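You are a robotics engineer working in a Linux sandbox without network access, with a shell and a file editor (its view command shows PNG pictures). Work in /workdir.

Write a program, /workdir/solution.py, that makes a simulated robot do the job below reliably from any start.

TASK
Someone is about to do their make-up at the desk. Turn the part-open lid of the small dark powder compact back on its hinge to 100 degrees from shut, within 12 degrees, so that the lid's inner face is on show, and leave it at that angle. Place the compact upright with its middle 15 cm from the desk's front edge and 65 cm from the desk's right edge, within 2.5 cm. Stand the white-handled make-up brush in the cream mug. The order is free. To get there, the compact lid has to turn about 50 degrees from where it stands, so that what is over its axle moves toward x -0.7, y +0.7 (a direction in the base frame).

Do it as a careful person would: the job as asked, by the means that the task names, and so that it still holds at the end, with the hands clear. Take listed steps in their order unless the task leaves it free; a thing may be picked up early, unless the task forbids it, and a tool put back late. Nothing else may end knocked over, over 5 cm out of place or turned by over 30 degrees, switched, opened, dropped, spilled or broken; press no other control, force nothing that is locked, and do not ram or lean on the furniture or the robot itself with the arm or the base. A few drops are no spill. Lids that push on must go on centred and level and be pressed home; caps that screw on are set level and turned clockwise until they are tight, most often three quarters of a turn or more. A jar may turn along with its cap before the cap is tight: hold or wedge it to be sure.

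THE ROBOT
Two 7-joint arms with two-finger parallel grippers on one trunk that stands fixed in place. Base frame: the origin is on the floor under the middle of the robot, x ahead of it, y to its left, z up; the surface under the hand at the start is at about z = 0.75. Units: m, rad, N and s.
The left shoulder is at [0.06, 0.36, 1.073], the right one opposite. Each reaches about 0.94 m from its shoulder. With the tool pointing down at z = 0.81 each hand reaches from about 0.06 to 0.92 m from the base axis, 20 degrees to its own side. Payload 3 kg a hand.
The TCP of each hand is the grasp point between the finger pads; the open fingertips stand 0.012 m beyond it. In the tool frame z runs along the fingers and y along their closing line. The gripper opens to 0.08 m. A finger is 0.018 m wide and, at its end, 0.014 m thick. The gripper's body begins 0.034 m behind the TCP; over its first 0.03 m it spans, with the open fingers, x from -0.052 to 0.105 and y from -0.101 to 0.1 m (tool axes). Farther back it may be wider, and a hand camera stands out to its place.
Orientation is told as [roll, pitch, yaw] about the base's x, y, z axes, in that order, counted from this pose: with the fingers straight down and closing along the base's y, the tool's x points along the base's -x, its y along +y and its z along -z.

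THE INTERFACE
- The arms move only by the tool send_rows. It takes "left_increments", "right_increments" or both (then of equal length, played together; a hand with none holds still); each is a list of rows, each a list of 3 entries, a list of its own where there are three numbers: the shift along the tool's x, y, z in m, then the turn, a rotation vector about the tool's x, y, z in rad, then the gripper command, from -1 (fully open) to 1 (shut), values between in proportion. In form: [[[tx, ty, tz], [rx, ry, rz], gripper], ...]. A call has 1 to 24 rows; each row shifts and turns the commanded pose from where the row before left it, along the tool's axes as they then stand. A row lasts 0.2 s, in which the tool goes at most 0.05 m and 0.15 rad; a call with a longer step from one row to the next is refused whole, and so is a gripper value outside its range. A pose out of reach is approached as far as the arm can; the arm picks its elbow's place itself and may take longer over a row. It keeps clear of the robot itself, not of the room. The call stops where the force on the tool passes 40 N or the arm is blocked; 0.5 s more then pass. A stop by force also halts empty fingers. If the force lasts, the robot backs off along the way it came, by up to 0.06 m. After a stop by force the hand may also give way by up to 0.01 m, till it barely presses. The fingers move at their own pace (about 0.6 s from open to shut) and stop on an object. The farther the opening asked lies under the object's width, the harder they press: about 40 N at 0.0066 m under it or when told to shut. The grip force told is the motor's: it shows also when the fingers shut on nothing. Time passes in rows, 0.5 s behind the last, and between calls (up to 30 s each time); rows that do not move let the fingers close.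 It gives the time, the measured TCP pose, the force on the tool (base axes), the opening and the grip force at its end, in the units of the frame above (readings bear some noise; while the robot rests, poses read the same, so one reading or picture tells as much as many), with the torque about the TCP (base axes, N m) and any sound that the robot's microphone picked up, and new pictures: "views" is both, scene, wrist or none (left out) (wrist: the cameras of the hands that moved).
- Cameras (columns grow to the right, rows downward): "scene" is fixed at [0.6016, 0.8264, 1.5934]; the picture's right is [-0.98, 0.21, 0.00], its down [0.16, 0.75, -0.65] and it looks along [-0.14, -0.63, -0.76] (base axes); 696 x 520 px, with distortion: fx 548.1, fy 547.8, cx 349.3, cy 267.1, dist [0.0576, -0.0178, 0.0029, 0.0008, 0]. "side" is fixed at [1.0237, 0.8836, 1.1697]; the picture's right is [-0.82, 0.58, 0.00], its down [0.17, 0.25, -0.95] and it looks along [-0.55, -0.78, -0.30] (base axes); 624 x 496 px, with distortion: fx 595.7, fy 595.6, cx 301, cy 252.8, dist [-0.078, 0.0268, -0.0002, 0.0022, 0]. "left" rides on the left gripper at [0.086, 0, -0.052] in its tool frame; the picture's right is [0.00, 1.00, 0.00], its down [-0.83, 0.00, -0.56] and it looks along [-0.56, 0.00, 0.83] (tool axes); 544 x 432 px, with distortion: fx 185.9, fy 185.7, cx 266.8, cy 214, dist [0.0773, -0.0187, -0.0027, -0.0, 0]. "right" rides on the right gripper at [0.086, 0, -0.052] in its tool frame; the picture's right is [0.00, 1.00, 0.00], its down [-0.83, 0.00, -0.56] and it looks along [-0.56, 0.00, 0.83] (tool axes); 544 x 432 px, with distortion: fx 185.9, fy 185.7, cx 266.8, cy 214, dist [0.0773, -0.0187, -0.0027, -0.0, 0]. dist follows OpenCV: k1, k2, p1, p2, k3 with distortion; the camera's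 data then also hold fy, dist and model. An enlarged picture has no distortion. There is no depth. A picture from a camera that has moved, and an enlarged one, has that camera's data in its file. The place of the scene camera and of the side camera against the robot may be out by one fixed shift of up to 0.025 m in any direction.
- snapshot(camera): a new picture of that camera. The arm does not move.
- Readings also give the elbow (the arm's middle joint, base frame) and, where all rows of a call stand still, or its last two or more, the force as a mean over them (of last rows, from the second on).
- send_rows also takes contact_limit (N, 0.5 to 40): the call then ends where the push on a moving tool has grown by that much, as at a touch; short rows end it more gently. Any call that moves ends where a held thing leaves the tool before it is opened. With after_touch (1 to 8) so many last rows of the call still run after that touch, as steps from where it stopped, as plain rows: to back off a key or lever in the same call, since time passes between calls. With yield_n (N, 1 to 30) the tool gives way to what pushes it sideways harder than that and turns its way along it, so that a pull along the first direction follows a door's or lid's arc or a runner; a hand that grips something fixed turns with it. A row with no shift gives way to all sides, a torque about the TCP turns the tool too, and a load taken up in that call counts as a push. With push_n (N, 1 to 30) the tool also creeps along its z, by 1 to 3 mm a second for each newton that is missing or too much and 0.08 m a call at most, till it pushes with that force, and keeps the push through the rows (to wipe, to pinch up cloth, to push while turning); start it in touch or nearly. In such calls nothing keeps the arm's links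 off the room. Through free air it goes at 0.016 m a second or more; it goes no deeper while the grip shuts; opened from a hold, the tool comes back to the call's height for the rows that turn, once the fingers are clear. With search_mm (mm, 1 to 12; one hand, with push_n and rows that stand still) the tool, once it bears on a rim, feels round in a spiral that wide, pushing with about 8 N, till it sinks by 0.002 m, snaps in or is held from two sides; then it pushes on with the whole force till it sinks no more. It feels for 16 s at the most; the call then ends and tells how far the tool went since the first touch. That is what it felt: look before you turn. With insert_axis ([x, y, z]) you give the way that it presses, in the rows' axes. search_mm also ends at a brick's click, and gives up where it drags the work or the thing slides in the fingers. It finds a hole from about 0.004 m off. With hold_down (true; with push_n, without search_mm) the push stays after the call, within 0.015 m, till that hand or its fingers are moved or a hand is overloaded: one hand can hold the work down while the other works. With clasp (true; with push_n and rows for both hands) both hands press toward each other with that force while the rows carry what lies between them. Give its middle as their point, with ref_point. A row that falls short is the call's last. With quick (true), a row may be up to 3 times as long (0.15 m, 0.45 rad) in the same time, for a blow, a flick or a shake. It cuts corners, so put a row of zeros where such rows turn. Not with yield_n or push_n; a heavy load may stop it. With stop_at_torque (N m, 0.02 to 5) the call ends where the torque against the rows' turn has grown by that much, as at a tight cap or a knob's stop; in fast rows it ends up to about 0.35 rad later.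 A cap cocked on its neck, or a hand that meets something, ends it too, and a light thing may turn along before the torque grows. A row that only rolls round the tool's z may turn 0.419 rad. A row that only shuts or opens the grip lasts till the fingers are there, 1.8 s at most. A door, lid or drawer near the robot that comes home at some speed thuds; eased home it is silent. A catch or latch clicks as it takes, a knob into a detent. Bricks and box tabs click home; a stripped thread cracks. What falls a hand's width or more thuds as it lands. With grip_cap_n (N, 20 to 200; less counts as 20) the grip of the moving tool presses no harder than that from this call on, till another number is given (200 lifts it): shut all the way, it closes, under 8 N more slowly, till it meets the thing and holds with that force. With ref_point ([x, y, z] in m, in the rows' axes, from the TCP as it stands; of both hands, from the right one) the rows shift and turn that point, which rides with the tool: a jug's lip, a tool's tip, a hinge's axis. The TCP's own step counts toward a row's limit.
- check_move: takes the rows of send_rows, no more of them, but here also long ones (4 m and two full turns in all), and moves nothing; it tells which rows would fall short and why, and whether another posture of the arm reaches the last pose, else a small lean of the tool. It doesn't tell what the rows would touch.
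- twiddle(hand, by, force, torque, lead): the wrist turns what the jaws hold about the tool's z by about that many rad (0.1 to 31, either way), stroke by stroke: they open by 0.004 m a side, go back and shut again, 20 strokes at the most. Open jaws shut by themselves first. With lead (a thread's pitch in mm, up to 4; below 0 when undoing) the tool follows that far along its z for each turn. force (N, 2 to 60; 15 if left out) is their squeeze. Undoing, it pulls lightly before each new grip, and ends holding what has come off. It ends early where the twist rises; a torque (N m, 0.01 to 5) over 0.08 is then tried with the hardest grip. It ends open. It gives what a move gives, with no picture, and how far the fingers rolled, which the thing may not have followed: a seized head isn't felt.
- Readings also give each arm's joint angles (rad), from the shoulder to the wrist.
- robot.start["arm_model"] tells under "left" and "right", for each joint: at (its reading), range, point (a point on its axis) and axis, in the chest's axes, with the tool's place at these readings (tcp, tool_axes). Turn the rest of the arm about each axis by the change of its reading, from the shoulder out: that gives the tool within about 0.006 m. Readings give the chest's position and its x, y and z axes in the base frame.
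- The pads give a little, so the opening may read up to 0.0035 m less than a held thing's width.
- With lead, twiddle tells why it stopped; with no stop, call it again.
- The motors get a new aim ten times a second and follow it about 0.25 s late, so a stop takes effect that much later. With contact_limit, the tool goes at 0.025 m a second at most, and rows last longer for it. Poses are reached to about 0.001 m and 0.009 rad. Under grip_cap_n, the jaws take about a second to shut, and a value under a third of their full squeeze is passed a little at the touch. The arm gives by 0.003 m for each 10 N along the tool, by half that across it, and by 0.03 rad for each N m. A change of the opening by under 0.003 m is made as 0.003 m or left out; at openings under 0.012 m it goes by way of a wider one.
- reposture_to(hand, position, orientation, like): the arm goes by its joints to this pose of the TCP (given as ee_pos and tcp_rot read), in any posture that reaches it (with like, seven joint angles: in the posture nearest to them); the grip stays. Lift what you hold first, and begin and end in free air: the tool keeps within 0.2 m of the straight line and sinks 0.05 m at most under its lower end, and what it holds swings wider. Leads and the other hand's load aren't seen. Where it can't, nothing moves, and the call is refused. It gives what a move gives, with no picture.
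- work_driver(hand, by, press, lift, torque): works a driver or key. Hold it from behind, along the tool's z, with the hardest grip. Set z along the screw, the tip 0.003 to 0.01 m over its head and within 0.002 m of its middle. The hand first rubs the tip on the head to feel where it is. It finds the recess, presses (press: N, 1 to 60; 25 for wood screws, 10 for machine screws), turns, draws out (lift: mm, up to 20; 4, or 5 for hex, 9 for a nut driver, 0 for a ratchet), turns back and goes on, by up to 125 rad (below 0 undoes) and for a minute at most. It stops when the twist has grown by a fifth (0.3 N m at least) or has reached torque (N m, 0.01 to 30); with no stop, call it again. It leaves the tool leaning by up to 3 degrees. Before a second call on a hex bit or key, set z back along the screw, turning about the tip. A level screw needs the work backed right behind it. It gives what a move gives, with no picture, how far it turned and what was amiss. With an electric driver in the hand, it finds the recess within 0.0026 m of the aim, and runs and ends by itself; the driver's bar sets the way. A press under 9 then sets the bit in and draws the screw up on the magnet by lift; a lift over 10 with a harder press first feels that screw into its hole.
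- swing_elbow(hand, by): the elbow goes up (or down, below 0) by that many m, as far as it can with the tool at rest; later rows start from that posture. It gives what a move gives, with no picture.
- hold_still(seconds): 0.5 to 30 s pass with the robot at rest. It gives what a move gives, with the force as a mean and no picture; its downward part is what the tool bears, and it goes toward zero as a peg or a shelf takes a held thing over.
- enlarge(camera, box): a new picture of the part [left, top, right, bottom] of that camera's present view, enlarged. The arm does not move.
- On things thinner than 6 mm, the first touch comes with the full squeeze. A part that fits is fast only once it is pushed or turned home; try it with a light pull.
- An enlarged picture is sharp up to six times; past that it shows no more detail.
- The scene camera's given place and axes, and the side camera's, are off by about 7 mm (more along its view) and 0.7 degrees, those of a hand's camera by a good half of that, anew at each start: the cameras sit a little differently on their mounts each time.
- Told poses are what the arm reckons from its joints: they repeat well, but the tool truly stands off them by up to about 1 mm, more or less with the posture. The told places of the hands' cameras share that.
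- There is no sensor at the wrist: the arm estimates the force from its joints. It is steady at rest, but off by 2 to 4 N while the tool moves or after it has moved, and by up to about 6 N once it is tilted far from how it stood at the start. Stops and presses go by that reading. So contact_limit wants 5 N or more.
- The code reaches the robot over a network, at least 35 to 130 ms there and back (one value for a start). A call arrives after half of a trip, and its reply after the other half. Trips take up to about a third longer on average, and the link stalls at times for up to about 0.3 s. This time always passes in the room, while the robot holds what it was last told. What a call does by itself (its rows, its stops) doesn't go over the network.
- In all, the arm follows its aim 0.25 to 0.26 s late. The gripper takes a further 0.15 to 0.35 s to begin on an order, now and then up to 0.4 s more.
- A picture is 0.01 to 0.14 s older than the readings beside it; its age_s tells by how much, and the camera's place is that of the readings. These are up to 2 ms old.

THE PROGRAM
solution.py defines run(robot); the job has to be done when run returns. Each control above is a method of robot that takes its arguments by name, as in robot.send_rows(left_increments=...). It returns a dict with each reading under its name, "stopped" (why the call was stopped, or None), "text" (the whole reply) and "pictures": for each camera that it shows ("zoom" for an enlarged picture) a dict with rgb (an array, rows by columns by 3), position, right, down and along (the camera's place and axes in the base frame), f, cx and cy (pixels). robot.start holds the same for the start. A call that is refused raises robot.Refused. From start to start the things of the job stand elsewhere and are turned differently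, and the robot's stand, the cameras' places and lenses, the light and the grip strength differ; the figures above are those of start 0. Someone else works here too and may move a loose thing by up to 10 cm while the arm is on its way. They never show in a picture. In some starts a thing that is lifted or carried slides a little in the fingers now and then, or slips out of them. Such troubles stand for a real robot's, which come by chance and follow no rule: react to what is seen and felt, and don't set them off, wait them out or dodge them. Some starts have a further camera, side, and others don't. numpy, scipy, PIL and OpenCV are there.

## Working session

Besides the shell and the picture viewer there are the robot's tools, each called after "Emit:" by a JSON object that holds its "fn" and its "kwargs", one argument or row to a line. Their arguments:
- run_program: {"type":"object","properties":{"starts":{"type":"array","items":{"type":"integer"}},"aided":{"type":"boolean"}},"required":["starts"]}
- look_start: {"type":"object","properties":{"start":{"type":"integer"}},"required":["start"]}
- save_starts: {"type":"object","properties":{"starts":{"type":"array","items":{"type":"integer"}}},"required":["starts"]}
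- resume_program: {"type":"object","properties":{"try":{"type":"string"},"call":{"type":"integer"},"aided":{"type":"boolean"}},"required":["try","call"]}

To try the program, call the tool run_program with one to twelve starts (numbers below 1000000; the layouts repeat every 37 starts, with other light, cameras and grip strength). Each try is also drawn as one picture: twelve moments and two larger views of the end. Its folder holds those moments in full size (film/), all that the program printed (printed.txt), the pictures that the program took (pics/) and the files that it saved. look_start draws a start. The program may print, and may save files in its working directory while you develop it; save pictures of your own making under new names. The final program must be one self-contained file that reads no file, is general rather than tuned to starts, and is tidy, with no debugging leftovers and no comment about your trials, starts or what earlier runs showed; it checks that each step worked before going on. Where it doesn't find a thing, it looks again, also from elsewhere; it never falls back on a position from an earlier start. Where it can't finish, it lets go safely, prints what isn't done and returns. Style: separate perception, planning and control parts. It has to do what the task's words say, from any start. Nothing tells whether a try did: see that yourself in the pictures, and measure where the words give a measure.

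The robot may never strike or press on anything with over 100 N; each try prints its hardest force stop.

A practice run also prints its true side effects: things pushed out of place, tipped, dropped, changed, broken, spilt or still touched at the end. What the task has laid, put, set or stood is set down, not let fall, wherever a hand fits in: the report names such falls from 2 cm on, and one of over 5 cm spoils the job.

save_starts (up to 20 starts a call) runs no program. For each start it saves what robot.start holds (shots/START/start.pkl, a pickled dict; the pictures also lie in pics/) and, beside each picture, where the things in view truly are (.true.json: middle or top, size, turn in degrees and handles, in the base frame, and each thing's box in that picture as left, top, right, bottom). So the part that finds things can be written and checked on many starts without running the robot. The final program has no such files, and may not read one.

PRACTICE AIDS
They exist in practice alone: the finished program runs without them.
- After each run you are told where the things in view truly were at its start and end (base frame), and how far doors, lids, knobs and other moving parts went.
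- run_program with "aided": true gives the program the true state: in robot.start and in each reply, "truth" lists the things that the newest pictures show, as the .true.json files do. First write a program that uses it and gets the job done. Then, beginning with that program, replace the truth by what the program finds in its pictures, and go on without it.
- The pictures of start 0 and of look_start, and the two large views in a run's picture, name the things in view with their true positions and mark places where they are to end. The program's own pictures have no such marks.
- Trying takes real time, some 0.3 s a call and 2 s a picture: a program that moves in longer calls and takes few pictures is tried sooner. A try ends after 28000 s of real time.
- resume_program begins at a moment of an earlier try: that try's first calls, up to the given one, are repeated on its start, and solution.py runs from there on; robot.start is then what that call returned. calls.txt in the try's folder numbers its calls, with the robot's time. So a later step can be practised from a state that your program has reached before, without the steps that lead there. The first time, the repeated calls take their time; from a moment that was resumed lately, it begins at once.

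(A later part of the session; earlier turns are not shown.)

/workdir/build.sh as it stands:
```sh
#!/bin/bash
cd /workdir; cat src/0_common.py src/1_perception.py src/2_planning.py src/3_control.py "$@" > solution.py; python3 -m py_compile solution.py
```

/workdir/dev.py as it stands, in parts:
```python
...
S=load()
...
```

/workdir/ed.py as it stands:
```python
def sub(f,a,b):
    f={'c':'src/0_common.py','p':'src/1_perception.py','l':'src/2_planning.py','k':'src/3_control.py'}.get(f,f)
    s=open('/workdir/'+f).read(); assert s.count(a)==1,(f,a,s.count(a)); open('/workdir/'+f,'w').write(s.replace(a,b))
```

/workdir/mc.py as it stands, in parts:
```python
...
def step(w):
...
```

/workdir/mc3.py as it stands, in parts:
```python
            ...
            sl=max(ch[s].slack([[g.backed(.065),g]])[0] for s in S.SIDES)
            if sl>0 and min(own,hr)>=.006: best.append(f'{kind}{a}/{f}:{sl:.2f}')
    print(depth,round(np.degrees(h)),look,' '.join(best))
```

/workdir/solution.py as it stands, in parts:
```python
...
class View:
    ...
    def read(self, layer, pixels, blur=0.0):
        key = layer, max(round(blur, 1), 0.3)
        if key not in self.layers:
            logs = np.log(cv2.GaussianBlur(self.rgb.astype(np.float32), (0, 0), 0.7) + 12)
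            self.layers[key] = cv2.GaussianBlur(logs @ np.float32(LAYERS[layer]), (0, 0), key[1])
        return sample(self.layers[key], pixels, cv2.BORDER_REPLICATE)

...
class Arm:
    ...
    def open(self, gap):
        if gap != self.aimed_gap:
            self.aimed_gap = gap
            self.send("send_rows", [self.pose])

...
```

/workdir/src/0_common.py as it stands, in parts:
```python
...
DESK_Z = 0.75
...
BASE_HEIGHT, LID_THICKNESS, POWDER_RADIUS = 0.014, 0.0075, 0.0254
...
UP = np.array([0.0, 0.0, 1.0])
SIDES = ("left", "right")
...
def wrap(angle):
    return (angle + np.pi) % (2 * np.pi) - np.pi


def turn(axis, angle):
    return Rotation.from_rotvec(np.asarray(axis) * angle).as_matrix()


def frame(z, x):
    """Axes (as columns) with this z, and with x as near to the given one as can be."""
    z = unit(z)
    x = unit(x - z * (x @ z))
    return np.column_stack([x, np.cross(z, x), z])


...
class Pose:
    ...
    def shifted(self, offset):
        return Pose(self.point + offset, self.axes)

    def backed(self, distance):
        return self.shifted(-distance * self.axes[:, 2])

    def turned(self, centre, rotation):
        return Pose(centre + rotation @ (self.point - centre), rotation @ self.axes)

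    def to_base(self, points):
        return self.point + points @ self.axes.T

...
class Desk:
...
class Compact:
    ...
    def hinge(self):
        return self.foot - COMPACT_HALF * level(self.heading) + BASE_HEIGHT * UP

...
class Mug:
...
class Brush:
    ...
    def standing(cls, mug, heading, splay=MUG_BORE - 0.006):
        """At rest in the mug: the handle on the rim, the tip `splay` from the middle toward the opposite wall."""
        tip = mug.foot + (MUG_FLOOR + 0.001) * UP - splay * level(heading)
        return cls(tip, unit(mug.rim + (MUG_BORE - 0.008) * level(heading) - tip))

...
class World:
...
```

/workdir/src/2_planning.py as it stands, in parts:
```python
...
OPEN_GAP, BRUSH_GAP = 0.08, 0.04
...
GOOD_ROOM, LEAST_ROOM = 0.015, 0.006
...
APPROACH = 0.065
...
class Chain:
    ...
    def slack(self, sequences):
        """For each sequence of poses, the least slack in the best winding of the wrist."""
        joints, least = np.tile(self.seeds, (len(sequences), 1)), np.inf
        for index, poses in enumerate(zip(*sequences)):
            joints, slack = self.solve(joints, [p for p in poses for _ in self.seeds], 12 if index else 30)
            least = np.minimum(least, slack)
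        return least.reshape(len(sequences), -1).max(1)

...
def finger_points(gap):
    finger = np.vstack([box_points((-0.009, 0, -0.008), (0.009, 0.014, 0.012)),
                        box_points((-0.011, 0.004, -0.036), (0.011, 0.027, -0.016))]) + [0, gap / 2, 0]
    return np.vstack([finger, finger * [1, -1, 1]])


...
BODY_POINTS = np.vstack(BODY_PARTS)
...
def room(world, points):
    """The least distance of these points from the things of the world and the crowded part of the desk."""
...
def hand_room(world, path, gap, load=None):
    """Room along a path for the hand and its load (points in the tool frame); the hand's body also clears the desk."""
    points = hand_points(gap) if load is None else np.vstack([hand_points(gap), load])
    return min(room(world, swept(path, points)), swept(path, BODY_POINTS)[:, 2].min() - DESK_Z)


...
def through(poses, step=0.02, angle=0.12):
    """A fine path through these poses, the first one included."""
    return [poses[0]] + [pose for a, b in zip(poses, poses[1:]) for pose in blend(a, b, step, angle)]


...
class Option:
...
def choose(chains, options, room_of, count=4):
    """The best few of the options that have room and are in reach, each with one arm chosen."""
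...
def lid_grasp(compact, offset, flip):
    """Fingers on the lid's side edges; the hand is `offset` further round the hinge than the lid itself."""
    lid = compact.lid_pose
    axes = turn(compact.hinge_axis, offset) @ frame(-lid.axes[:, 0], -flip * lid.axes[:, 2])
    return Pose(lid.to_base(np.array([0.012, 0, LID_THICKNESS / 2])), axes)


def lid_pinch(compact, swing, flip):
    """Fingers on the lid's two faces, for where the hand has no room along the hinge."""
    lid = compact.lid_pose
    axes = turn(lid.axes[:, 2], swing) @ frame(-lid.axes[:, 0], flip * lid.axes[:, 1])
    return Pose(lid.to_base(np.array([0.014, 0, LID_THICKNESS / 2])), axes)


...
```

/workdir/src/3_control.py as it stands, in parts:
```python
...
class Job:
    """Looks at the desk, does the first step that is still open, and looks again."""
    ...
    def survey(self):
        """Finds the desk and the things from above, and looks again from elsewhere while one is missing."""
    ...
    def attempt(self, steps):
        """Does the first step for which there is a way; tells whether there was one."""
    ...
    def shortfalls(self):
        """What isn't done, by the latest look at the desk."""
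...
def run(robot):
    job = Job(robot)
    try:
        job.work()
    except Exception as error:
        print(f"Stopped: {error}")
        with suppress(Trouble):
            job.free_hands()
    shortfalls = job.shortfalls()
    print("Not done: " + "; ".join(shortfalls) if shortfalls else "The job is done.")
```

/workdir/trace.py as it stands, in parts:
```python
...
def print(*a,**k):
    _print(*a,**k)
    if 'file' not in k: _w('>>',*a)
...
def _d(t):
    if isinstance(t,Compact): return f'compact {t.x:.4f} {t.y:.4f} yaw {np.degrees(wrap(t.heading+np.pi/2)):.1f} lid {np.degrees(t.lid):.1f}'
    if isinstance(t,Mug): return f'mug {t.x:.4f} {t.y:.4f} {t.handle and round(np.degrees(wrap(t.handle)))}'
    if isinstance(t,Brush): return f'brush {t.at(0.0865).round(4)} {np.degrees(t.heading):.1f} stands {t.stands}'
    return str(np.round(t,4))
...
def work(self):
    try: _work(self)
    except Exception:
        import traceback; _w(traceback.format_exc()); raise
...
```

```bash
cd /workdir && cat > mc4.py <<'EOF'
from mc import *
import sys
from itertools import product
def world(front,x,y,heading,lid):
    k=S.Desk(np.array([front,-0.7,.75]),0.)
    w=S.World(k,S.Compact(x,y,heading,lid),S.Mug(front+0.15,0.4,0.),None); return replace(w,brush=S.Brush.standing(w.mug,0.))
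lid=np.radians(float(sys.argv[1]))
for x,y in ((.856,0.0),(.89,-.105)):
  for h in np.radians(range(-180,180,15)):
    w=world(.54,x,y,h,lid); c=w.compact
    bare=replace(w,compact=None); alone=replace(w,mug=None,brush=None)
    best=[]
    c2=replace(c,lid=max(c.lid,np.radians(70)))
    for kind,mk,gap,rng in (('g',lambda a,f:S.lid_grasp(c,np.pi/2-c.lid+a,f),.08,[-50,-35,-22,0,22,35,50]),('p',lambda a,f:S.lid_pinch(c2,a,f),.06,[-55,-40,-25,0,25,40,55])):
        for a,f in product(rng,(1,-1)):
            g=mk(np.radians(a),f)
            own=S.room(alone,g.to_base(S.BODY_POINTS))+.004; hr=S.hand_room(bare,[g.backed(.065),g],gap)
            fr=S.room(replace(alone,desk=None),g.to_base(S.finger_points(gap)))
            sl=max(ch[s].slack([[g.backed(.065),g]])[0] for s in S.SIDES)
            if sl>0.03 and min(own,hr)>=.006: best.append(f'{kind}{a}/{f}:{sl:.2f}'+(f'({fr*1000:.0f})' if kind=='p' else ''))
    print(x,round(np.degrees(h)),' '.join(best))
EOF
python3 mc4.py 50 > m50.txt & python3 mc4.py 100 > m100.txt; wait; cat m50.txt; echo; cat m100.txt
```

```text
0.856 -180 g-50/1:0.29 g-50/-1:0.19 g-35/1:0.10 g-35/-1:0.08
0.856 -165 g-50/1:0.32 g-50/-1:0.28 g-35/1:0.19 g-35/-1:0.18 p-55/-1:0.05(2)
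0.856 -150 g-50/1:0.31 g-50/-1:0.30 g-35/1:0.20 g-35/-1:0.20 p-55/1:0.14(2) p-55/-1:0.20(2) p-25/-1:0.06(2)
0.856 -135 g-50/1:0.31 g-50/-1:0.19 g-35/1:0.13 g-35/-1:0.09 p-55/1:0.21(2) p-55/-1:0.22(2) p-25/1:0.08(2) p-25/-1:0.10(2)
0.856 -120 g-50/1:0.17 g-50/-1:0.12 p-55/1:0.19(2) p-55/-1:0.19(2)
0.856 -105 p-55/1:0.27(2) p-55/-1:0.27(2)
0.856 -90 p-55/1:0.29(2) p-55/-1:0.29(2) p-25/1:0.09(2) p-25/-1:0.09(2)
0.856 -75 p-55/1:0.17(2) p-55/-1:0.17(2) p-25/1:0.06(2) p-25/-1:0.05(2)
0.856 -60 g35/1:0.09 g35/-1:0.12 g50/1:0.23 g50/-1:0.30 p-55/1:0.26(2) p-55/-1:0.29(2)
0.856 -45 g35/1:0.14 g35/-1:0.29 g50/1:0.29 g50/-1:0.34 p-55/1:0.30(2) p-55/-1:0.34(2)
0.856 -30 g35/1:0.34 g35/-1:0.35 g50/1:0.34 g50/-1:0.35 p-55/1:0.19(2) p-55/-1:0.19(2)
0.856 -15 g35/1:0.33 g35/-1:0.34 g50/1:0.37 g50/-1:0.37
0.856 0 g35/1:0.24 g35/-1:0.27 g50/1:0.29 g50/-1:0.39
0.856 15 g35/1:0.33 g35/-1:0.34 g50/1:0.37 g50/-1:0.37
0.856 30 g35/1:0.34 g35/-1:0.35 g50/1:0.34 g50/-1:0.35 p55/1:0.19(2) p55/-1:0.19(2)
0.856 45 g35/1:0.14 g35/-1:0.29 g50/1:0.29 g50/-1:0.34 p55/1:0.33(2) p55/-1:0.30(2)
0.856 60 g35/1:0.09 g35/-1:0.12 g50/1:0.23 g50/-1:0.29 p55/1:0.24(2) p55/-1:0.26(2)
0.856 75 p25/1:0.05(2) p25/-1:0.06(2) p55/1:0.17(2) p55/-1:0.17(2)
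0.856 90 p25/1:0.09(2) p25/-1:0.10(2) p55/1:0.29(2) p55/-1:0.29(2)
0.856 105 p55/1:0.27(2) p55/-1:0.27(2)
0.856 120 g-50/1:0.17 g-50/-1:0.12 p55/1:0.19(2) p55/-1:0.19(2)
0.856 135 g-50/1:0.31 g-50/-1:0.19 g-35/1:0.13 g-35/-1:0.09 p25/1:0.09(2) p25/-1:0.08(2) p55/1:0.22(2) p55/-1:0.21(2)
0.856 150 g-50/1:0.30 g-50/-1:0.31 g-35/1:0.20 g-35/-1:0.20 p25/1:0.05(2) p55/1:0.22(2) p55/-1:0.14(2)
0.856 165 g-50/1:0.31 g-50/-1:0.28 g-35/1:0.19 g-35/-1:0.18 p55/1:0.05(2)
0.89 -180 g-50/1:0.36 g-50/-1:0.27 g-35/1:0.23 g-35/-1:0.21
0.89 -165 g-50/1:0.35 g-50/-1:0.35 g-35/1:0.27 g-35/-1:0.27
0.89 -150 g-50/1:0.34 g-50/-1:0.33 g-35/1:0.25 g-35/-1:0.25
0.89 -135 g-50/1:0.33 g-50/-1:0.23 g-35/1:0.15
0.89 -120 g-50/1:0.12 g-50/-1:0.10 p-55/1:0.14(2) p-55/-1:0.23(2) p-25/1:0.07(2) p-25/-1:0.07(2)
0.89 -105 p-55/1:0.28(2) p-55/-1:0.30(2) p-25/1:0.17(2) p-25/-1:0.17(2)
0.89 -90 p-55/1:0.18(2) p-55/-1:0.18(2) p-25/1:0.18(2) p-25/-1:0.18(2)
0.89 -75 p-55/1:0.20(2) p-55/-1:0.21(2) p-25/1:0.11(2) p-25/-1:0.10(2)
0.89 -60 p-55/1:0.33(2) p-55/-1:0.33(2)
0.89 -45 p-55/1:0.32(2) p-55/-1:0.34(2)
0.89 -30 g50/1:0.13 g50/-1:0.14 p-55/1:0.11(2) p-55/-1:0.11(2)
0.89 -15 g35/1:0.23 g35/-1:0.24 g50/1:0.31 g50/-1:0.35
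0.89 0 g22/1:0.03 g22/-1:0.03 g35/1:0.34 g35/-1:0.37 g50/1:0.37 g50/-1:0.39
0.89 15 g22/1:0.10 g22/-1:0.10 g35/1:0.40 g35/-1:0.40 g50/1:0.33 g50/-1:0.34
0.89 30 g22/1:0.06 g22/-1:0.06 g35/1:0.33 g35/-1:0.38 g50/1:0.39 g50/-1:0.39
0.89 45 g35/-1:0.29 g50/1:0.32 g50/-1:0.37
0.89 60 g35/1:0.05 g35/-1:0.07 g50/1:0.21 g50/-1:0.23
0.89 75 p55/1:0.29(2) p55/-1:0.29(2)
0.89 90 p55/1:0.41(2) p55/-1:0.34(2)
0.89 105 p25/1:0.06(2) p25/-1:0.05(2) p55/1:0.25(2) p55/-1:0.26(2)
0.89 120 p25/1:0.17(2) p25/-1:0.16(2) p55/1:0.16(2) p55/-1:0.15(2)
0.89 135 p25/1:0.18(2) p25/-1:0.16(2) p55/1:0.29(2) p55/-1:0.18(2)
0.89 150 p25/1:0.11(2) p25/-1:0.05(2) p55/1:0.25(2) p55/-1:0.17(2)
0.89 165 g-50/1:0.25 g-50/-1:0.21 g-35/1:0.09 g-35/-1:0.08

0.856 -180 
0.856 -165 
0.856 -150 
0.856 -135 
0.856 -120 
0.856 -105 p-25/1:0.17(23) p-25/-1:0.17(23)
0.856 -90 p-25/1:0.33(23) p-25/-1:0.33(23)
0.856 -75 g35/1:0.14 g35/-1:0.15 g50/1:0.24 g50/-1:0.26 p-25/1:0.40(23) p-25/-1:0.40(23)
0.856 -60 g22/-1:0.25 g35/1:0.25 g35/-1:0.44 g50/1:0.47 g50/-1:0.47 p-25/1:0.38(23) p-25/-1:0.39(23)
0.856 -45 g22/1:0.18 g22/-1:0.41 g35/1:0.25 g35/-1:0.59 g50/1:0.52 g50/-1:0.53 p-25/1:0.29(23) p-25/-1:0.30(23)
0.856 -30 g22/1:0.43 g22/-1:0.47 g35/1:0.58 g35/-1:0.64 g50/1:0.25 g50/-1:0.46 p-25/1:0.06(23) p-25/-1:0.39(23) p0/1:0.08(23) p0/-1:0.08(23)
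0.856 -15 g22/1:0.46 g22/-1:0.46 g35/1:0.62 g35/-1:0.64 g50/1:0.48 g50/-1:0.29 p-25/1:0.26(23) p-25/-1:0.40(23) p0/1:0.07(23) p0/-1:0.07(23) p25/1:0.15(23) p25/-1:0.14(23)
0.856 0 g22/1:0.38 g22/-1:0.38 g35/1:0.53 g35/-1:0.58 g50/1:0.52 g50/-1:0.46 p-25/1:0.32(23) p-25/-1:0.33(23) p25/1:0.33(23) p25/-1:0.32(23)
0.856 15 g22/1:0.46 g22/-1:0.46 g35/1:0.62 g35/-1:0.64 g50/1:0.48 g50/-1:0.31 p-25/1:0.14(23) p-25/-1:0.14(23) p0/1:0.07(23) p0/-1:0.07(23) p25/1:0.40(23) p25/-1:0.26(23)
0.856 30 g22/1:0.43 g22/-1:0.47 g35/1:0.59 g35/-1:0.64 g50/1:0.25 g50/-1:0.46 p0/1:0.08(23) p0/-1:0.08(23) p25/1:0.39(23) p25/-1:0.07(23)
0.856 45 g22/1:0.18 g22/-1:0.41 g35/1:0.25 g35/-1:0.59 g50/1:0.52 g50/-1:0.52 p25/1:0.30(23) p25/-1:0.29(23)
0.856 60 g22/-1:0.25 g35/1:0.25 g35/-1:0.44 g50/1:0.47 g50/-1:0.49 p25/1:0.38(23) p25/-1:0.38(23)
0.856 75 g35/1:0.14 g35/-1:0.15 g50/1:0.24 g50/-1:0.25 p25/1:0.40(23) p25/-1:0.39(23)
0.856 90 p25/1:0.33(23) p25/-1:0.33(23)
0.856 105 p25/1:0.17(23) p25/-1:0.17(23)
0.856 120 
0.856 135 
0.856 150 
0.856 165 
0.89 -180 
0.89 -165 
0.89 -150 
0.89 -135 
0.89 -120 
0.89 -105 
0.89 -90 
0.89 -75 
0.89 -60 p-25/1:0.28(23) p-25/-1:0.29(23)
0.89 -45 p-25/1:0.22(23) p-25/-1:0.41(23)
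0.89 -30 g22/1:0.09 g22/-1:0.09 g35/1:0.30 g35/-1:0.30 g50/1:0.37 g50/-1:0.26 p-25/1:0.14(23) p-25/-1:0.45(23)
0.89 -15 g22/1:0.35 g22/-1:0.35 g35/1:0.50 g35/-1:0.51 g50/1:0.53 g50/-1:0.43 p-25/1:0.39(23) p-25/-1:0.43(23)
0.89 0 g22/1:0.47 g22/-1:0.48 g35/1:0.61 g35/-1:0.64 g50/1:0.54 g50/-1:0.37 p-25/1:0.32(23) p-25/-1:0.32(23) p0/1:0.12(23) p0/-1:0.12(23)
0.89 15 g22/1:0.52 g22/-1:0.52 g35/1:0.66 g35/-1:0.66 g50/1:0.45 g50/-1:0.30 p-25/1:0.06(23) p-25/-1:0.06(23) p0/1:0.18(23) p0/-1:0.18(23)
0.89 30 g22/1:0.32 g22/-1:0.49 g35/1:0.39 g35/-1:0.65 g50/1:0.52 g50/-1:0.52 p0/1:0.15(23) p0/-1:0.15(23) p25/1:0.28(23) p25/-1:0.27(23)
0.89 45 g22/1:0.06 g22/-1:0.40 g35/1:0.18 g35/-1:0.57 g50/1:0.55 g50/-1:0.55 p25/1:0.40(23) p25/-1:0.40(23)
0.89 60 g22/1:0.07 g22/-1:0.19 g35/1:0.34 g35/-1:0.38 g50/1:0.43 g50/-1:0.46 p25/1:0.45(23) p25/-1:0.44(23)
0.89 75 g50/1:0.07 g50/-1:0.07 p25/1:0.43(23) p25/-1:0.43(23)
0.89 90 p25/1:0.33(23) p25/-1:0.33(23)
0.89 105 p25/1:0.12(23) p25/-1:0.12(23)
0.89 120 
0.89 135 
0.89 150 
0.89 165 
```

```bash
cd /workdir && python3 - <<'EOF'
from ed import sub
sub('l','OPEN_GAP, BRUSH_GAP = 0.08, 0.04\n','OPEN_GAP, PINCH_GAP, BRUSH_GAP = 0.08, 0.068, 0.04\nPINCHED_LID = np.radians(68)\n')
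sub('l','''    """Fingers on the lid's two faces, for where the hand has no room along the hinge."""
    lid = compact.lid_pose
    axes = turn(lid.axes[:, 2], swing) @ frame(-lid.axes[:, 0], flip * lid.axes[:, 1])
    return Pose(lid.to_base(np.array([0.014, 0, LID_THICKNESS / 2])), axes)
''','''    """Fingers on the lid's two faces. A low lid is raised as they close, so that the hand can stay off the desk."""
    lid = replace(compact, lid=max(compact.lid, PINCHED_LID)).lid_pose
    axes = turn(lid.axes[:, 2], swing) @ frame(-lid.axes[:, 0], flip * lid.axes[:, 1])
    return Pose(lid.to_base(LID_THICKNESS / 2 * UP), axes).backed(0.018)
''')
sub('l','own = room(alone, grasp.to_base(BODY_POINTS)) + 0.004','own = hand_room(alone, [grasp.backed(0.02), grasp], gap) + 0.004')
sub('l','''np.radians([12, 22, 32]), (1, -1))]''','''np.radians([12, 22, 32, 42]), (1, -1))]''')
sub('l','''np.radians([0, -22, 22]), (1, -1))]
    grasps += [(2 + abs(swing), lid_pinch(compact, swing, flip), BRUSH_GAP)
               for swing, flip in product(np.radians([0, -25, 25]), (1, -1))]''','''np.radians([0, -22, 22, -42, 42]), (1, -1))]
    grasps += [(2 + abs(swing), lid_pinch(compact, swing, flip), PINCH_GAP)
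               for swing, flip in product(np.radians([0, -25, 25, -45, 45]), (1, -1))]''')
EOF
cat > mc5.py <<'EOF'
from mc import *
import sys,time
def world(front,x,y,heading,lid):
    k=S.Desk(np.array([front,-0.7,.75]),0.)
    w=S.World(k,S.Compact(x,y,heading,lid),S.Mug(front+0.15,0.4,0.),None); return replace(w,brush=S.Brush.standing(w.mug,0.))
lid=np.radians(float(sys.argv[1]))
for x,y in ((.856,0.0),(.89,-.105)):
  for h in np.radians(range(-180,180,15)):
    w=world(.54,x,y,h,lid); log=[]; t=time.time()
    for _ in range(3):
        n,w=step(w)
        if n is None: break
        log.append(n)
    ok=abs(w.compact.lid-S.LID_GOAL)<.01 and np.linalg.norm(w.compact.foot-w.desk.goal)<.011
    print(x,round(np.degrees(h)),'ok' if ok else 'STUCK',log,round(time.time()-t,1),flush=True)
EOF
python3 mc5.py 50 > m50.txt & python3 mc5.py 100 > m100.txt; wait; paste m50.txt m100.txt | column -t -s$'\t'
```

```text
bash: column: command not found
```

```bash
cd /workdir && paste m50.txt m100.txt
```

```text
0.856 -180 ok ['draw', 'lid'] 2.5	0.856 -180 ok ['carry'] 2.0
0.856 -165 ok ['draw', 'lid'] 2.5	0.856 -165 ok ['carry'] 1.8
0.856 -150 ok ['draw', 'lid'] 2.8	0.856 -150 ok ['carry'] 1.8
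0.856 -135 ok ['draw', 'lid'] 2.5	0.856 -135 ok ['carry'] 1.8
0.856 -120 ok ['drawPINCH', 'lid'] 3.2	0.856 -120 ok ['carry'] 1.8
0.856 -105 ok ['drawPINCH', 'lid'] 3.3	0.856 -105 ok ['drawPINCH'] 6.7
0.856 -90 ok ['drawPINCH', 'lid'] 3.3	0.856 -90 ok ['drawPINCH'] 6.8
0.856 -75 ok ['drawPINCH', 'lid'] 3.5	0.856 -75 ok ['draw'] 5.5
0.856 -60 ok ['draw', 'lid'] 2.8	0.856 -60 ok ['draw'] 4.6
0.856 -45 ok ['draw', 'lid'] 2.5	0.856 -45 ok ['draw'] 3.5
0.856 -30 ok ['draw', 'lid'] 2.3	0.856 -30 ok ['draw'] 3.4
0.856 -15 ok ['draw', 'lid'] 2.1	0.856 -15 ok ['draw'] 2.8
0.856 0 ok ['draw', 'lid'] 1.8	0.856 0 ok ['draw'] 1.5
0.856 15 ok ['draw', 'lid'] 2.2	0.856 15 ok ['draw'] 1.6
0.856 30 ok ['draw', 'lid'] 2.1	0.856 30 ok ['draw'] 2.2
0.856 45 ok ['draw', 'lid'] 2.3	0.856 45 ok ['draw'] 2.5
0.856 60 ok ['draw', 'lid'] 2.7	0.856 60 ok ['draw'] 2.7
0.856 75 ok ['drawPINCH', 'lid'] 3.5	0.856 75 ok ['draw'] 3.8
0.856 90 ok ['drawPINCH', 'lid'] 3.6	0.856 90 ok ['drawPINCH'] 4.8
0.856 105 ok ['drawPINCH', 'lid'] 3.2	0.856 105 ok ['drawPINCH'] 5.3
0.856 120 ok ['drawPINCH', 'lid'] 3.0	0.856 120 ok ['carry'] 4.0
0.856 135 ok ['draw', 'lid'] 2.8	0.856 135 ok ['carry'] 2.2
0.856 150 ok ['draw', 'lid'] 2.6	0.856 150 ok ['carry'] 2.3
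0.856 165 ok ['draw', 'lid'] 2.7	0.856 165 ok ['carry'] 2.2
0.89 -180 ok ['draw', 'lid'] 1.7	0.89 -180 ok ['carry'] 1.6
0.89 -165 ok ['draw', 'lid'] 1.7	0.89 -165 ok ['carry'] 2.0
0.89 -150 ok ['draw', 'lid'] 1.6	0.89 -150 ok ['carry'] 1.6
0.89 -135 ok ['draw', 'lid'] 1.8	0.89 -135 ok ['carry'] 1.7
0.89 -120 ok ['drawPINCH', 'lid'] 2.6	0.89 -120 STUCK [] 4.2
0.89 -105 ok ['drawPINCH', 'lid'] 2.2	0.89 -105 STUCK [] 5.2
0.89 -90 ok ['drawPINCH', 'lid'] 3.2	0.89 -90 ok ['drawPINCH'] 6.5
0.89 -75 ok ['drawPINCH', 'lid'] 3.0	0.89 -75 ok ['drawPINCH'] 3.2
0.89 -60 ok ['drawPINCH', 'lid'] 2.6	0.89 -60 ok ['drawPINCH'] 2.3
0.89 -45 ok ['drawPINCH', 'lid'] 2.4	0.89 -45 ok ['drawPINCH'] 1.6
0.89 -30 STUCK [] 1.9	0.89 -30 ok ['draw'] 1.1
0.89 -15 ok ['draw', 'lid'] 1.6	0.89 -15 ok ['draw'] 0.7
0.89 0 ok ['draw', 'lid'] 2.0	0.89 0 ok ['draw'] 0.8
0.89 15 ok ['draw', 'lid'] 2.0	0.89 15 ok ['draw'] 0.8
0.89 30 ok ['draw', 'lid'] 2.3	0.89 30 ok ['draw'] 0.6
0.89 45 ok ['draw', 'lid'] 2.0	0.89 45 ok ['draw'] 0.5
0.89 60 ok ['draw', 'lid'] 2.3	0.89 60 ok ['draw'] 0.9
0.89 75 ok ['drawPINCH', 'lid'] 3.2	0.89 75 ok ['drawPINCH'] 2.1
0.89 90 ok ['drawPINCH', 'lid'] 4.1	0.89 90 ok ['drawPINCH'] 8.2
0.89 105 ok ['drawPINCH', 'lid'] 3.2	0.89 105 ok ['drawPINCH'] 6.8
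0.89 120 ok ['drawPINCH', 'lid'] 3.3	0.89 120 ok ['drawPINCH'] 5.2
0.89 135 ok ['drawPINCH', 'lid'] 3.6	0.89 135 STUCK [] 3.9
0.89 150 ok ['drawPINCH', 'lid'] 3.7	0.89 150 STUCK [] 3.4
0.89 165 ok ['draw', 'lid'] 2.3	0.89 165 ok ['carry'] 1.8
```

```bash
cd /workdir && python3 - <<'EOF'
from ed import sub
sub('l','''    compact = world.compact
    grasps = [(abs(lean), lid_grasp(compact, np.pi / 2 - compact.lid + lean, flip), OPEN_GAP)
              for lean, flip in product(np.radians([0, -22, 22, -42, 42]), (1, -1))]
    grasps += [(2 + abs(swing), lid_pinch(compact, swing, flip), PINCH_GAP)
               for swing, flip in product(np.radians([0, -25, 25, -45, 45]), (1, -1))]
''','''    compact, grasps = world.compact, []
    for lean, flip in product(np.radians([0, -22, 22, -38, 38, -54, 54]), (1, -1)):
        grasps += [(abs(lean), lid_grasp(compact, np.pi / 2 - compact.lid + lean, flip), OPEN_GAP),
                   (2 + abs(lean), lid_pinch(compact, lean, flip), PINCH_GAP)]
''')
EOF
python3 mc5.py 50 > m50.txt & python3 mc5.py 100 > m100.txt; wait; paste m50.txt m100.txt | grep STUCK; ./build.sh; cat trace.py; cat fault2.py
```

```text
0.89 -120 ok ['draw', 'lid'] 4.3	0.89 -120 STUCK [] 6.8
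0.89 -105 ok ['drawPINCH', 'lid'] 4.6	0.89 -105 STUCK [] 6.7
0.89 150 ok ['drawPINCH', 'lid'] 5.0	0.89 150 STUCK [] 5.3


# ---------------- practice only ----------------
import time as _t
_N=open('notes.txt','w'); TR={}; _CL=[0,0]
def _w(*a): print(f'[{_CL[1]} {_CL[0]:.0f}s]',*a,file=_N,flush=True)
_print=print
def print(*a,**k):
    _print(*a,**k)
    if 'file' not in k: _w('>>',*a)
_call=Link.call
def _brief(t): return (tuple(t['centre']),t.get('yaw'),t.get('tilt'),t.get('now'))
def call(self,control,**a):
    _CL[1]+=1
    r=_call(self,control,**a); _CL[0]=self.readings['clock']
    if r.get('stopped'): _w('stopped:',r['stopped'][:110])
    if control=='check_move' and 'every row' not in r['text']: _w('check:',r['text'][:200].replace('\n',' | '))
    if r.get('pictures'):
        for t in r.get('truth',[]):
            n=t['name']
            if n in('powder compact','compact lid','mug','makeup brush') and (n not in TR or _brief(t)!=_brief(TR[n])): _w('truth',n,_brief(t))
            TR[n]=t
    return r
Link.call=call
def _d(t):
    if isinstance(t,Compact): return f'compact {t.x:.4f} {t.y:.4f} yaw {np.degrees(wrap(t.heading+np.pi/2)):.1f} lid {np.degrees(t.lid):.1f}'
    if isinstance(t,Mug): return f'mug {t.x:.4f} {t.y:.4f} {t.handle and round(np.degrees(wrap(t.handle)))}'
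    if isinstance(t,Brush): return f'brush {t.at(0.0865).round(4)} {np.degrees(t.heading):.1f} stands {t.stands}'
    return str(np.round(t,4))
_acc=Fit.accepted
def acc(self,m,v=0.6):
    r=_acc(self,m,v); _w('fit',_d(self.thing),f'match {self.match:.2f} view {self.in_view:.2f}','ok' if r is not None else 'NO'); return r
Fit.accepted=acc
_track=track
def track(view,thing,radius=0.012):
    f=_track(view,thing,radius); _w('track',_d(f.thing),f'match {f.match:.2f} view {f.in_view:.2f} off {1000*np.linalg.norm(f.thing.middle-thing.middle):.1f}'); return f
_sd=Job.set_down
def sd(self,arm,*a):
    r=_sd(self,arm,*a); _w(f'set_down {r*1000:.1f} gap {arm.gap}'); return r
Job.set_down=sd
_fd=find_desk
def find_desk(v):
    d=_fd(v); _w('desk',d and d.goal.round(4)); return d
_work=Job.work
def work(self):
    try: _work(self)
    except Exception:
        import traceback; _w(traceback.format_exc()); raise
Job.work=work
import pickle as _p
_D=[]; _depth=[0]
def _plain(a):
    if isinstance(a,(Compact,Mug,Brush)): return (type(a).__name__,dict(vars(a)))
    return a
_V=View.__init__
def vinit(self,picture,shift=(0.,0.,0.),blockers=()):
    _V(self,picture,shift,blockers); self.src=({k:v for k,v in picture.items() if k!='rgb'},shift)
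View.__init__=vinit
def _dump(name):
    f=globals()[name]
    def g(view,*a):
        r=f(view,*a)
        _D.append(dict(fn=name,call=_CL[1],jpg=cv2.imencode('.jpg',view.rgb,[1,97])[1],free=cv2.imencode('.png',(view.free*255).astype(np.uint8))[1],src=view.src,args=[_plain(x) for x in a],truth=dict(TR),
                       res=_plain(r.thing if isinstance(r,Fit) else r)))
        return r
    globals()[name]=g
for _n in('find_mug','find_compact','find_lying_brush','find_standing_brush','track'): _dump(_n)
_run=run
def run(robot):
    try: _run(robot)
    finally: _p.dump(_D,open('views.pkl','wb'))
_hp=has_pivoted
def has_pivoted(*a):
    global search
    keep=search
    def s(*b):
        f=keep(*b); _w(f'pivot check {f.match:.2f}'); return f
    search=s
    try: return _hp(*a)
    finally: search=keep

_H=[]
def _grab(arm,held,tag):
    p=arm.link.call('snapshot',camera=arm.side)['pictures'][arm.side]
    _H.append(dict(tag=tag,pic=p,shift=arm.camera.shift,pose=(arm.pose.point,arm.pose.axes),gap=arm.gap,held=(held.tip,held.axis),truth=dict(TR)))
    _p.dump(_H,open('held.pkl','wb'))
_lift2=_lift
def _lift(self,*a):
    arm,held,back=_lift2(self,*a); _F['held']=held; _grab(arm,held,'lifted'); return arm,held,back
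_sd2=Job.set_down
def sd2(self,arm,*a):
    _grab(arm,_F['held'],'over'); r=_sd2(self,arm,*a); _grab(arm,_F['held'],'down'); return r
Job.set_down=sd2
Job.open_steps=lambda self:[self.stand_brush] if not self.tries else []
Job.survey=lambda self:_survey(self) if not self.tries else None
_init3=Job.__init__
def init3(self,robot):
    _init3(self,robot)
    if _F['mode']!=3: _F['mode']=9
Job.__init__=init3
```

```bash
cd /workdir && cat > far.py <<'EOF'

# ---------------- practice only: put the compact far back first ----------------
_TARGETS={5:(.845,-.02,-90),12:(.845,0.0,90),15:(.845,0.0,180),20:(.845,-.02,60),22:(.845,0.0,-60),26:(.845,-.02,0),30:(.845,0.0,-135),33:(.845,-.02,105),17:(.845,0,75)}
_START={5:(.789,-.173),12:(.762,-.09),15:(.79,-.105),20:(.701,-.248),22:(.756,-.02),26:(.701,-.188),30:(.764,-.15),33:(.737,-.225),17:(.751,.012)}
_run_far=run
def run(robot):
    job=Job(robot); job.survey(); c=job.world.compact
    key=min(_START,key=lambda k:np.hypot(_START[k][0]-c.x,_START[k][1]-c.y))
    if np.hypot(_START[key][0]-c.x,_START[key][1]-c.y)<0.008:
        x,y,h=_TARGETS[key]; h=np.radians(h); global plan_compact_move
        keep=plan_compact_move
        for _ in range(3):
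            if not job.world.brush.stands: job.attempt([job.stand_brush,job.shift_brush]); job.survey()
        def far_move(world,chains,grasps,lifts):
            compact,options=world.compact,[]; bare,alone=replace(world,compact=None),replace(world,mug=None,brush=None)
            spin=wrap(h-compact.heading); last=abs(spin)<np.radians(80); spin=spin if last else np.sign(spin)*np.radians(75)
            to=np.array([x,y,DESK_Z]) if last else np.array([.72,-.1,DESK_Z])
            for cost,grasp,gap in grasps:
                if hand_room(alone,[grasp],gap)+.004<LEAST_ROOM: continue
                down=grasp.turned(compact.foot,turn(UP,spin)).shifted(to-compact.foot)
                options.append(Option(cost,SIDES,[grasp.backed(APPROACH),grasp,grasp,down,down,down.backed(APPROACH)],gap))
            return choose(chains,options,lambda o:hand_room(bare,through(o.poses,.03,.25),o.gap))
        plan_compact_move=far_move
        for _ in range(5):
            c=job.world.compact
            if np.hypot(c.x-x,c.y-y)<.015: break
            job.attempt([job.draw_compact]); job.survey()
        plan_compact_move=keep
        print('== SET UP',_d(job.world.compact))
        job.tries.clear(); job.close_look=None
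    else:
        global plan_lid
        real,n=plan_lid,[0]
        def first_none(w,ch):
            return real(w,ch) if np.linalg.norm(w.compact.foot-w.desk.goal)<0.02 or job.tries[job.draw_compact]>1 else []
        plan_lid=first_none
        real_move=plan_compact_move
        kind=PINCH_GAP if int(c.x*1000)%3 else OPEN_GAP
        plan_compact_move=lambda w,ch,g,l:real_move(w,ch,[o for o in g if o[2]==kind and o[0]%2>0.6] if l==(0.0,) else g,l)
        print('== FORCED',kind)
    job.work()
    s=job.shortfalls(); print("Not done: "+"; ".join(s) if s else "The job is done.")
EOF
./build.sh trace.py
```

```text
(no output)
```

Emit:
{"fn": "run_program", "kwargs": {
  "starts": [117]
}}

```text
start 117: the program ran to its end; ended at 165 s after 108 calls; force stops 0; side effects: none; picture: runs/024_start117/film.png
truly, at the start (base frame, m): compact lid middle [0.758, 0.007, 0.791], turned to 49.9 degrees (shut 0.0, open 115.0); powder compact middle [0.75, -0.004, 0.757], turned -35.0 degrees; desk front top [0.67, -0.07, 0.75], turned -90.0 degrees; makeup brush middle [0.593, 0.15, 0.766], turned 121.0 degrees; mug middle [0.743, 0.258, 0.797], turned 90.0 degrees; bedside cabinet middle [1.198, -0.868, 0.25], turned -90.0 degrees
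truly, at the end (base frame, m): compact lid middle [0.713, -0.018, 0.794], turned to 100.2 degrees (shut 0.0, open 115.0); powder compact middle [0.69, -0.051, 0.757], turned -34.0 degrees; desk front top [0.67, -0.07, 0.75], turned -90.0 degrees; makeup brush middle [0.755, 0.24, 0.834], turned -1.0 degrees; mug middle [0.743, 0.258, 0.797], turned 90.0 degrees; bedside cabinet middle [1.198, -0.868, 0.25], turned -90.0 degrees; pocket tissue pack middle [0.918, 0.352, 0.761], turned 10.0 degrees; left desk drawer middle [0.74, 0.296, 0.649], slid to 0.0 (shut 0.0, open 0.35); right desk drawer middle [0.74, -0.353, 0.649], slid to 0.0 (shut 0.0, open 0.35); tissue middle [0.958, 0.179, 0.754], its own corners [[0.91, 0.279, 0.75], [0.879, 0.093, 0.754], [0.938, 0.162, 0.761], [1.047, 0.254, 0.751]], 85% lying open
truly, parts that move: compact lid turns from 0 (shut) to 115 (open) degrees: 49.9 at the start, 49.8 to 100.2 on the way, 100.2 at the end; right desk drawer slides from 0 (shut) to 350 (open) mm: 0 at the start, 0 to 0 on the way, 0 at the end; left desk drawer slides from 0 (shut) to 350 (open) mm: 0 at the start, 0 to 0 on the way, 0 at the end; laptop lid turns from 0 (shut) to 135 (open) degrees: -0 at the start, -0 to -0 on the way, -0 at the end
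stand_brush: done
turn_lid: done
carry_compact: done
The job is done.
```

```bash
cd /workdir && ./build.sh trace.py far.py && python3 -c "import ast;ast.parse(open('solution.py').read())" && sed -i 's/^        global plan_lid$//; s/h=np.radians(h); global plan_compact_move/h=np.radians(h)/; s/^def run(robot):$/def run(robot):\n    global plan_lid,plan_compact_move/' far.py && ./build.sh trace.py far.py && echo built
```

```text
built
```

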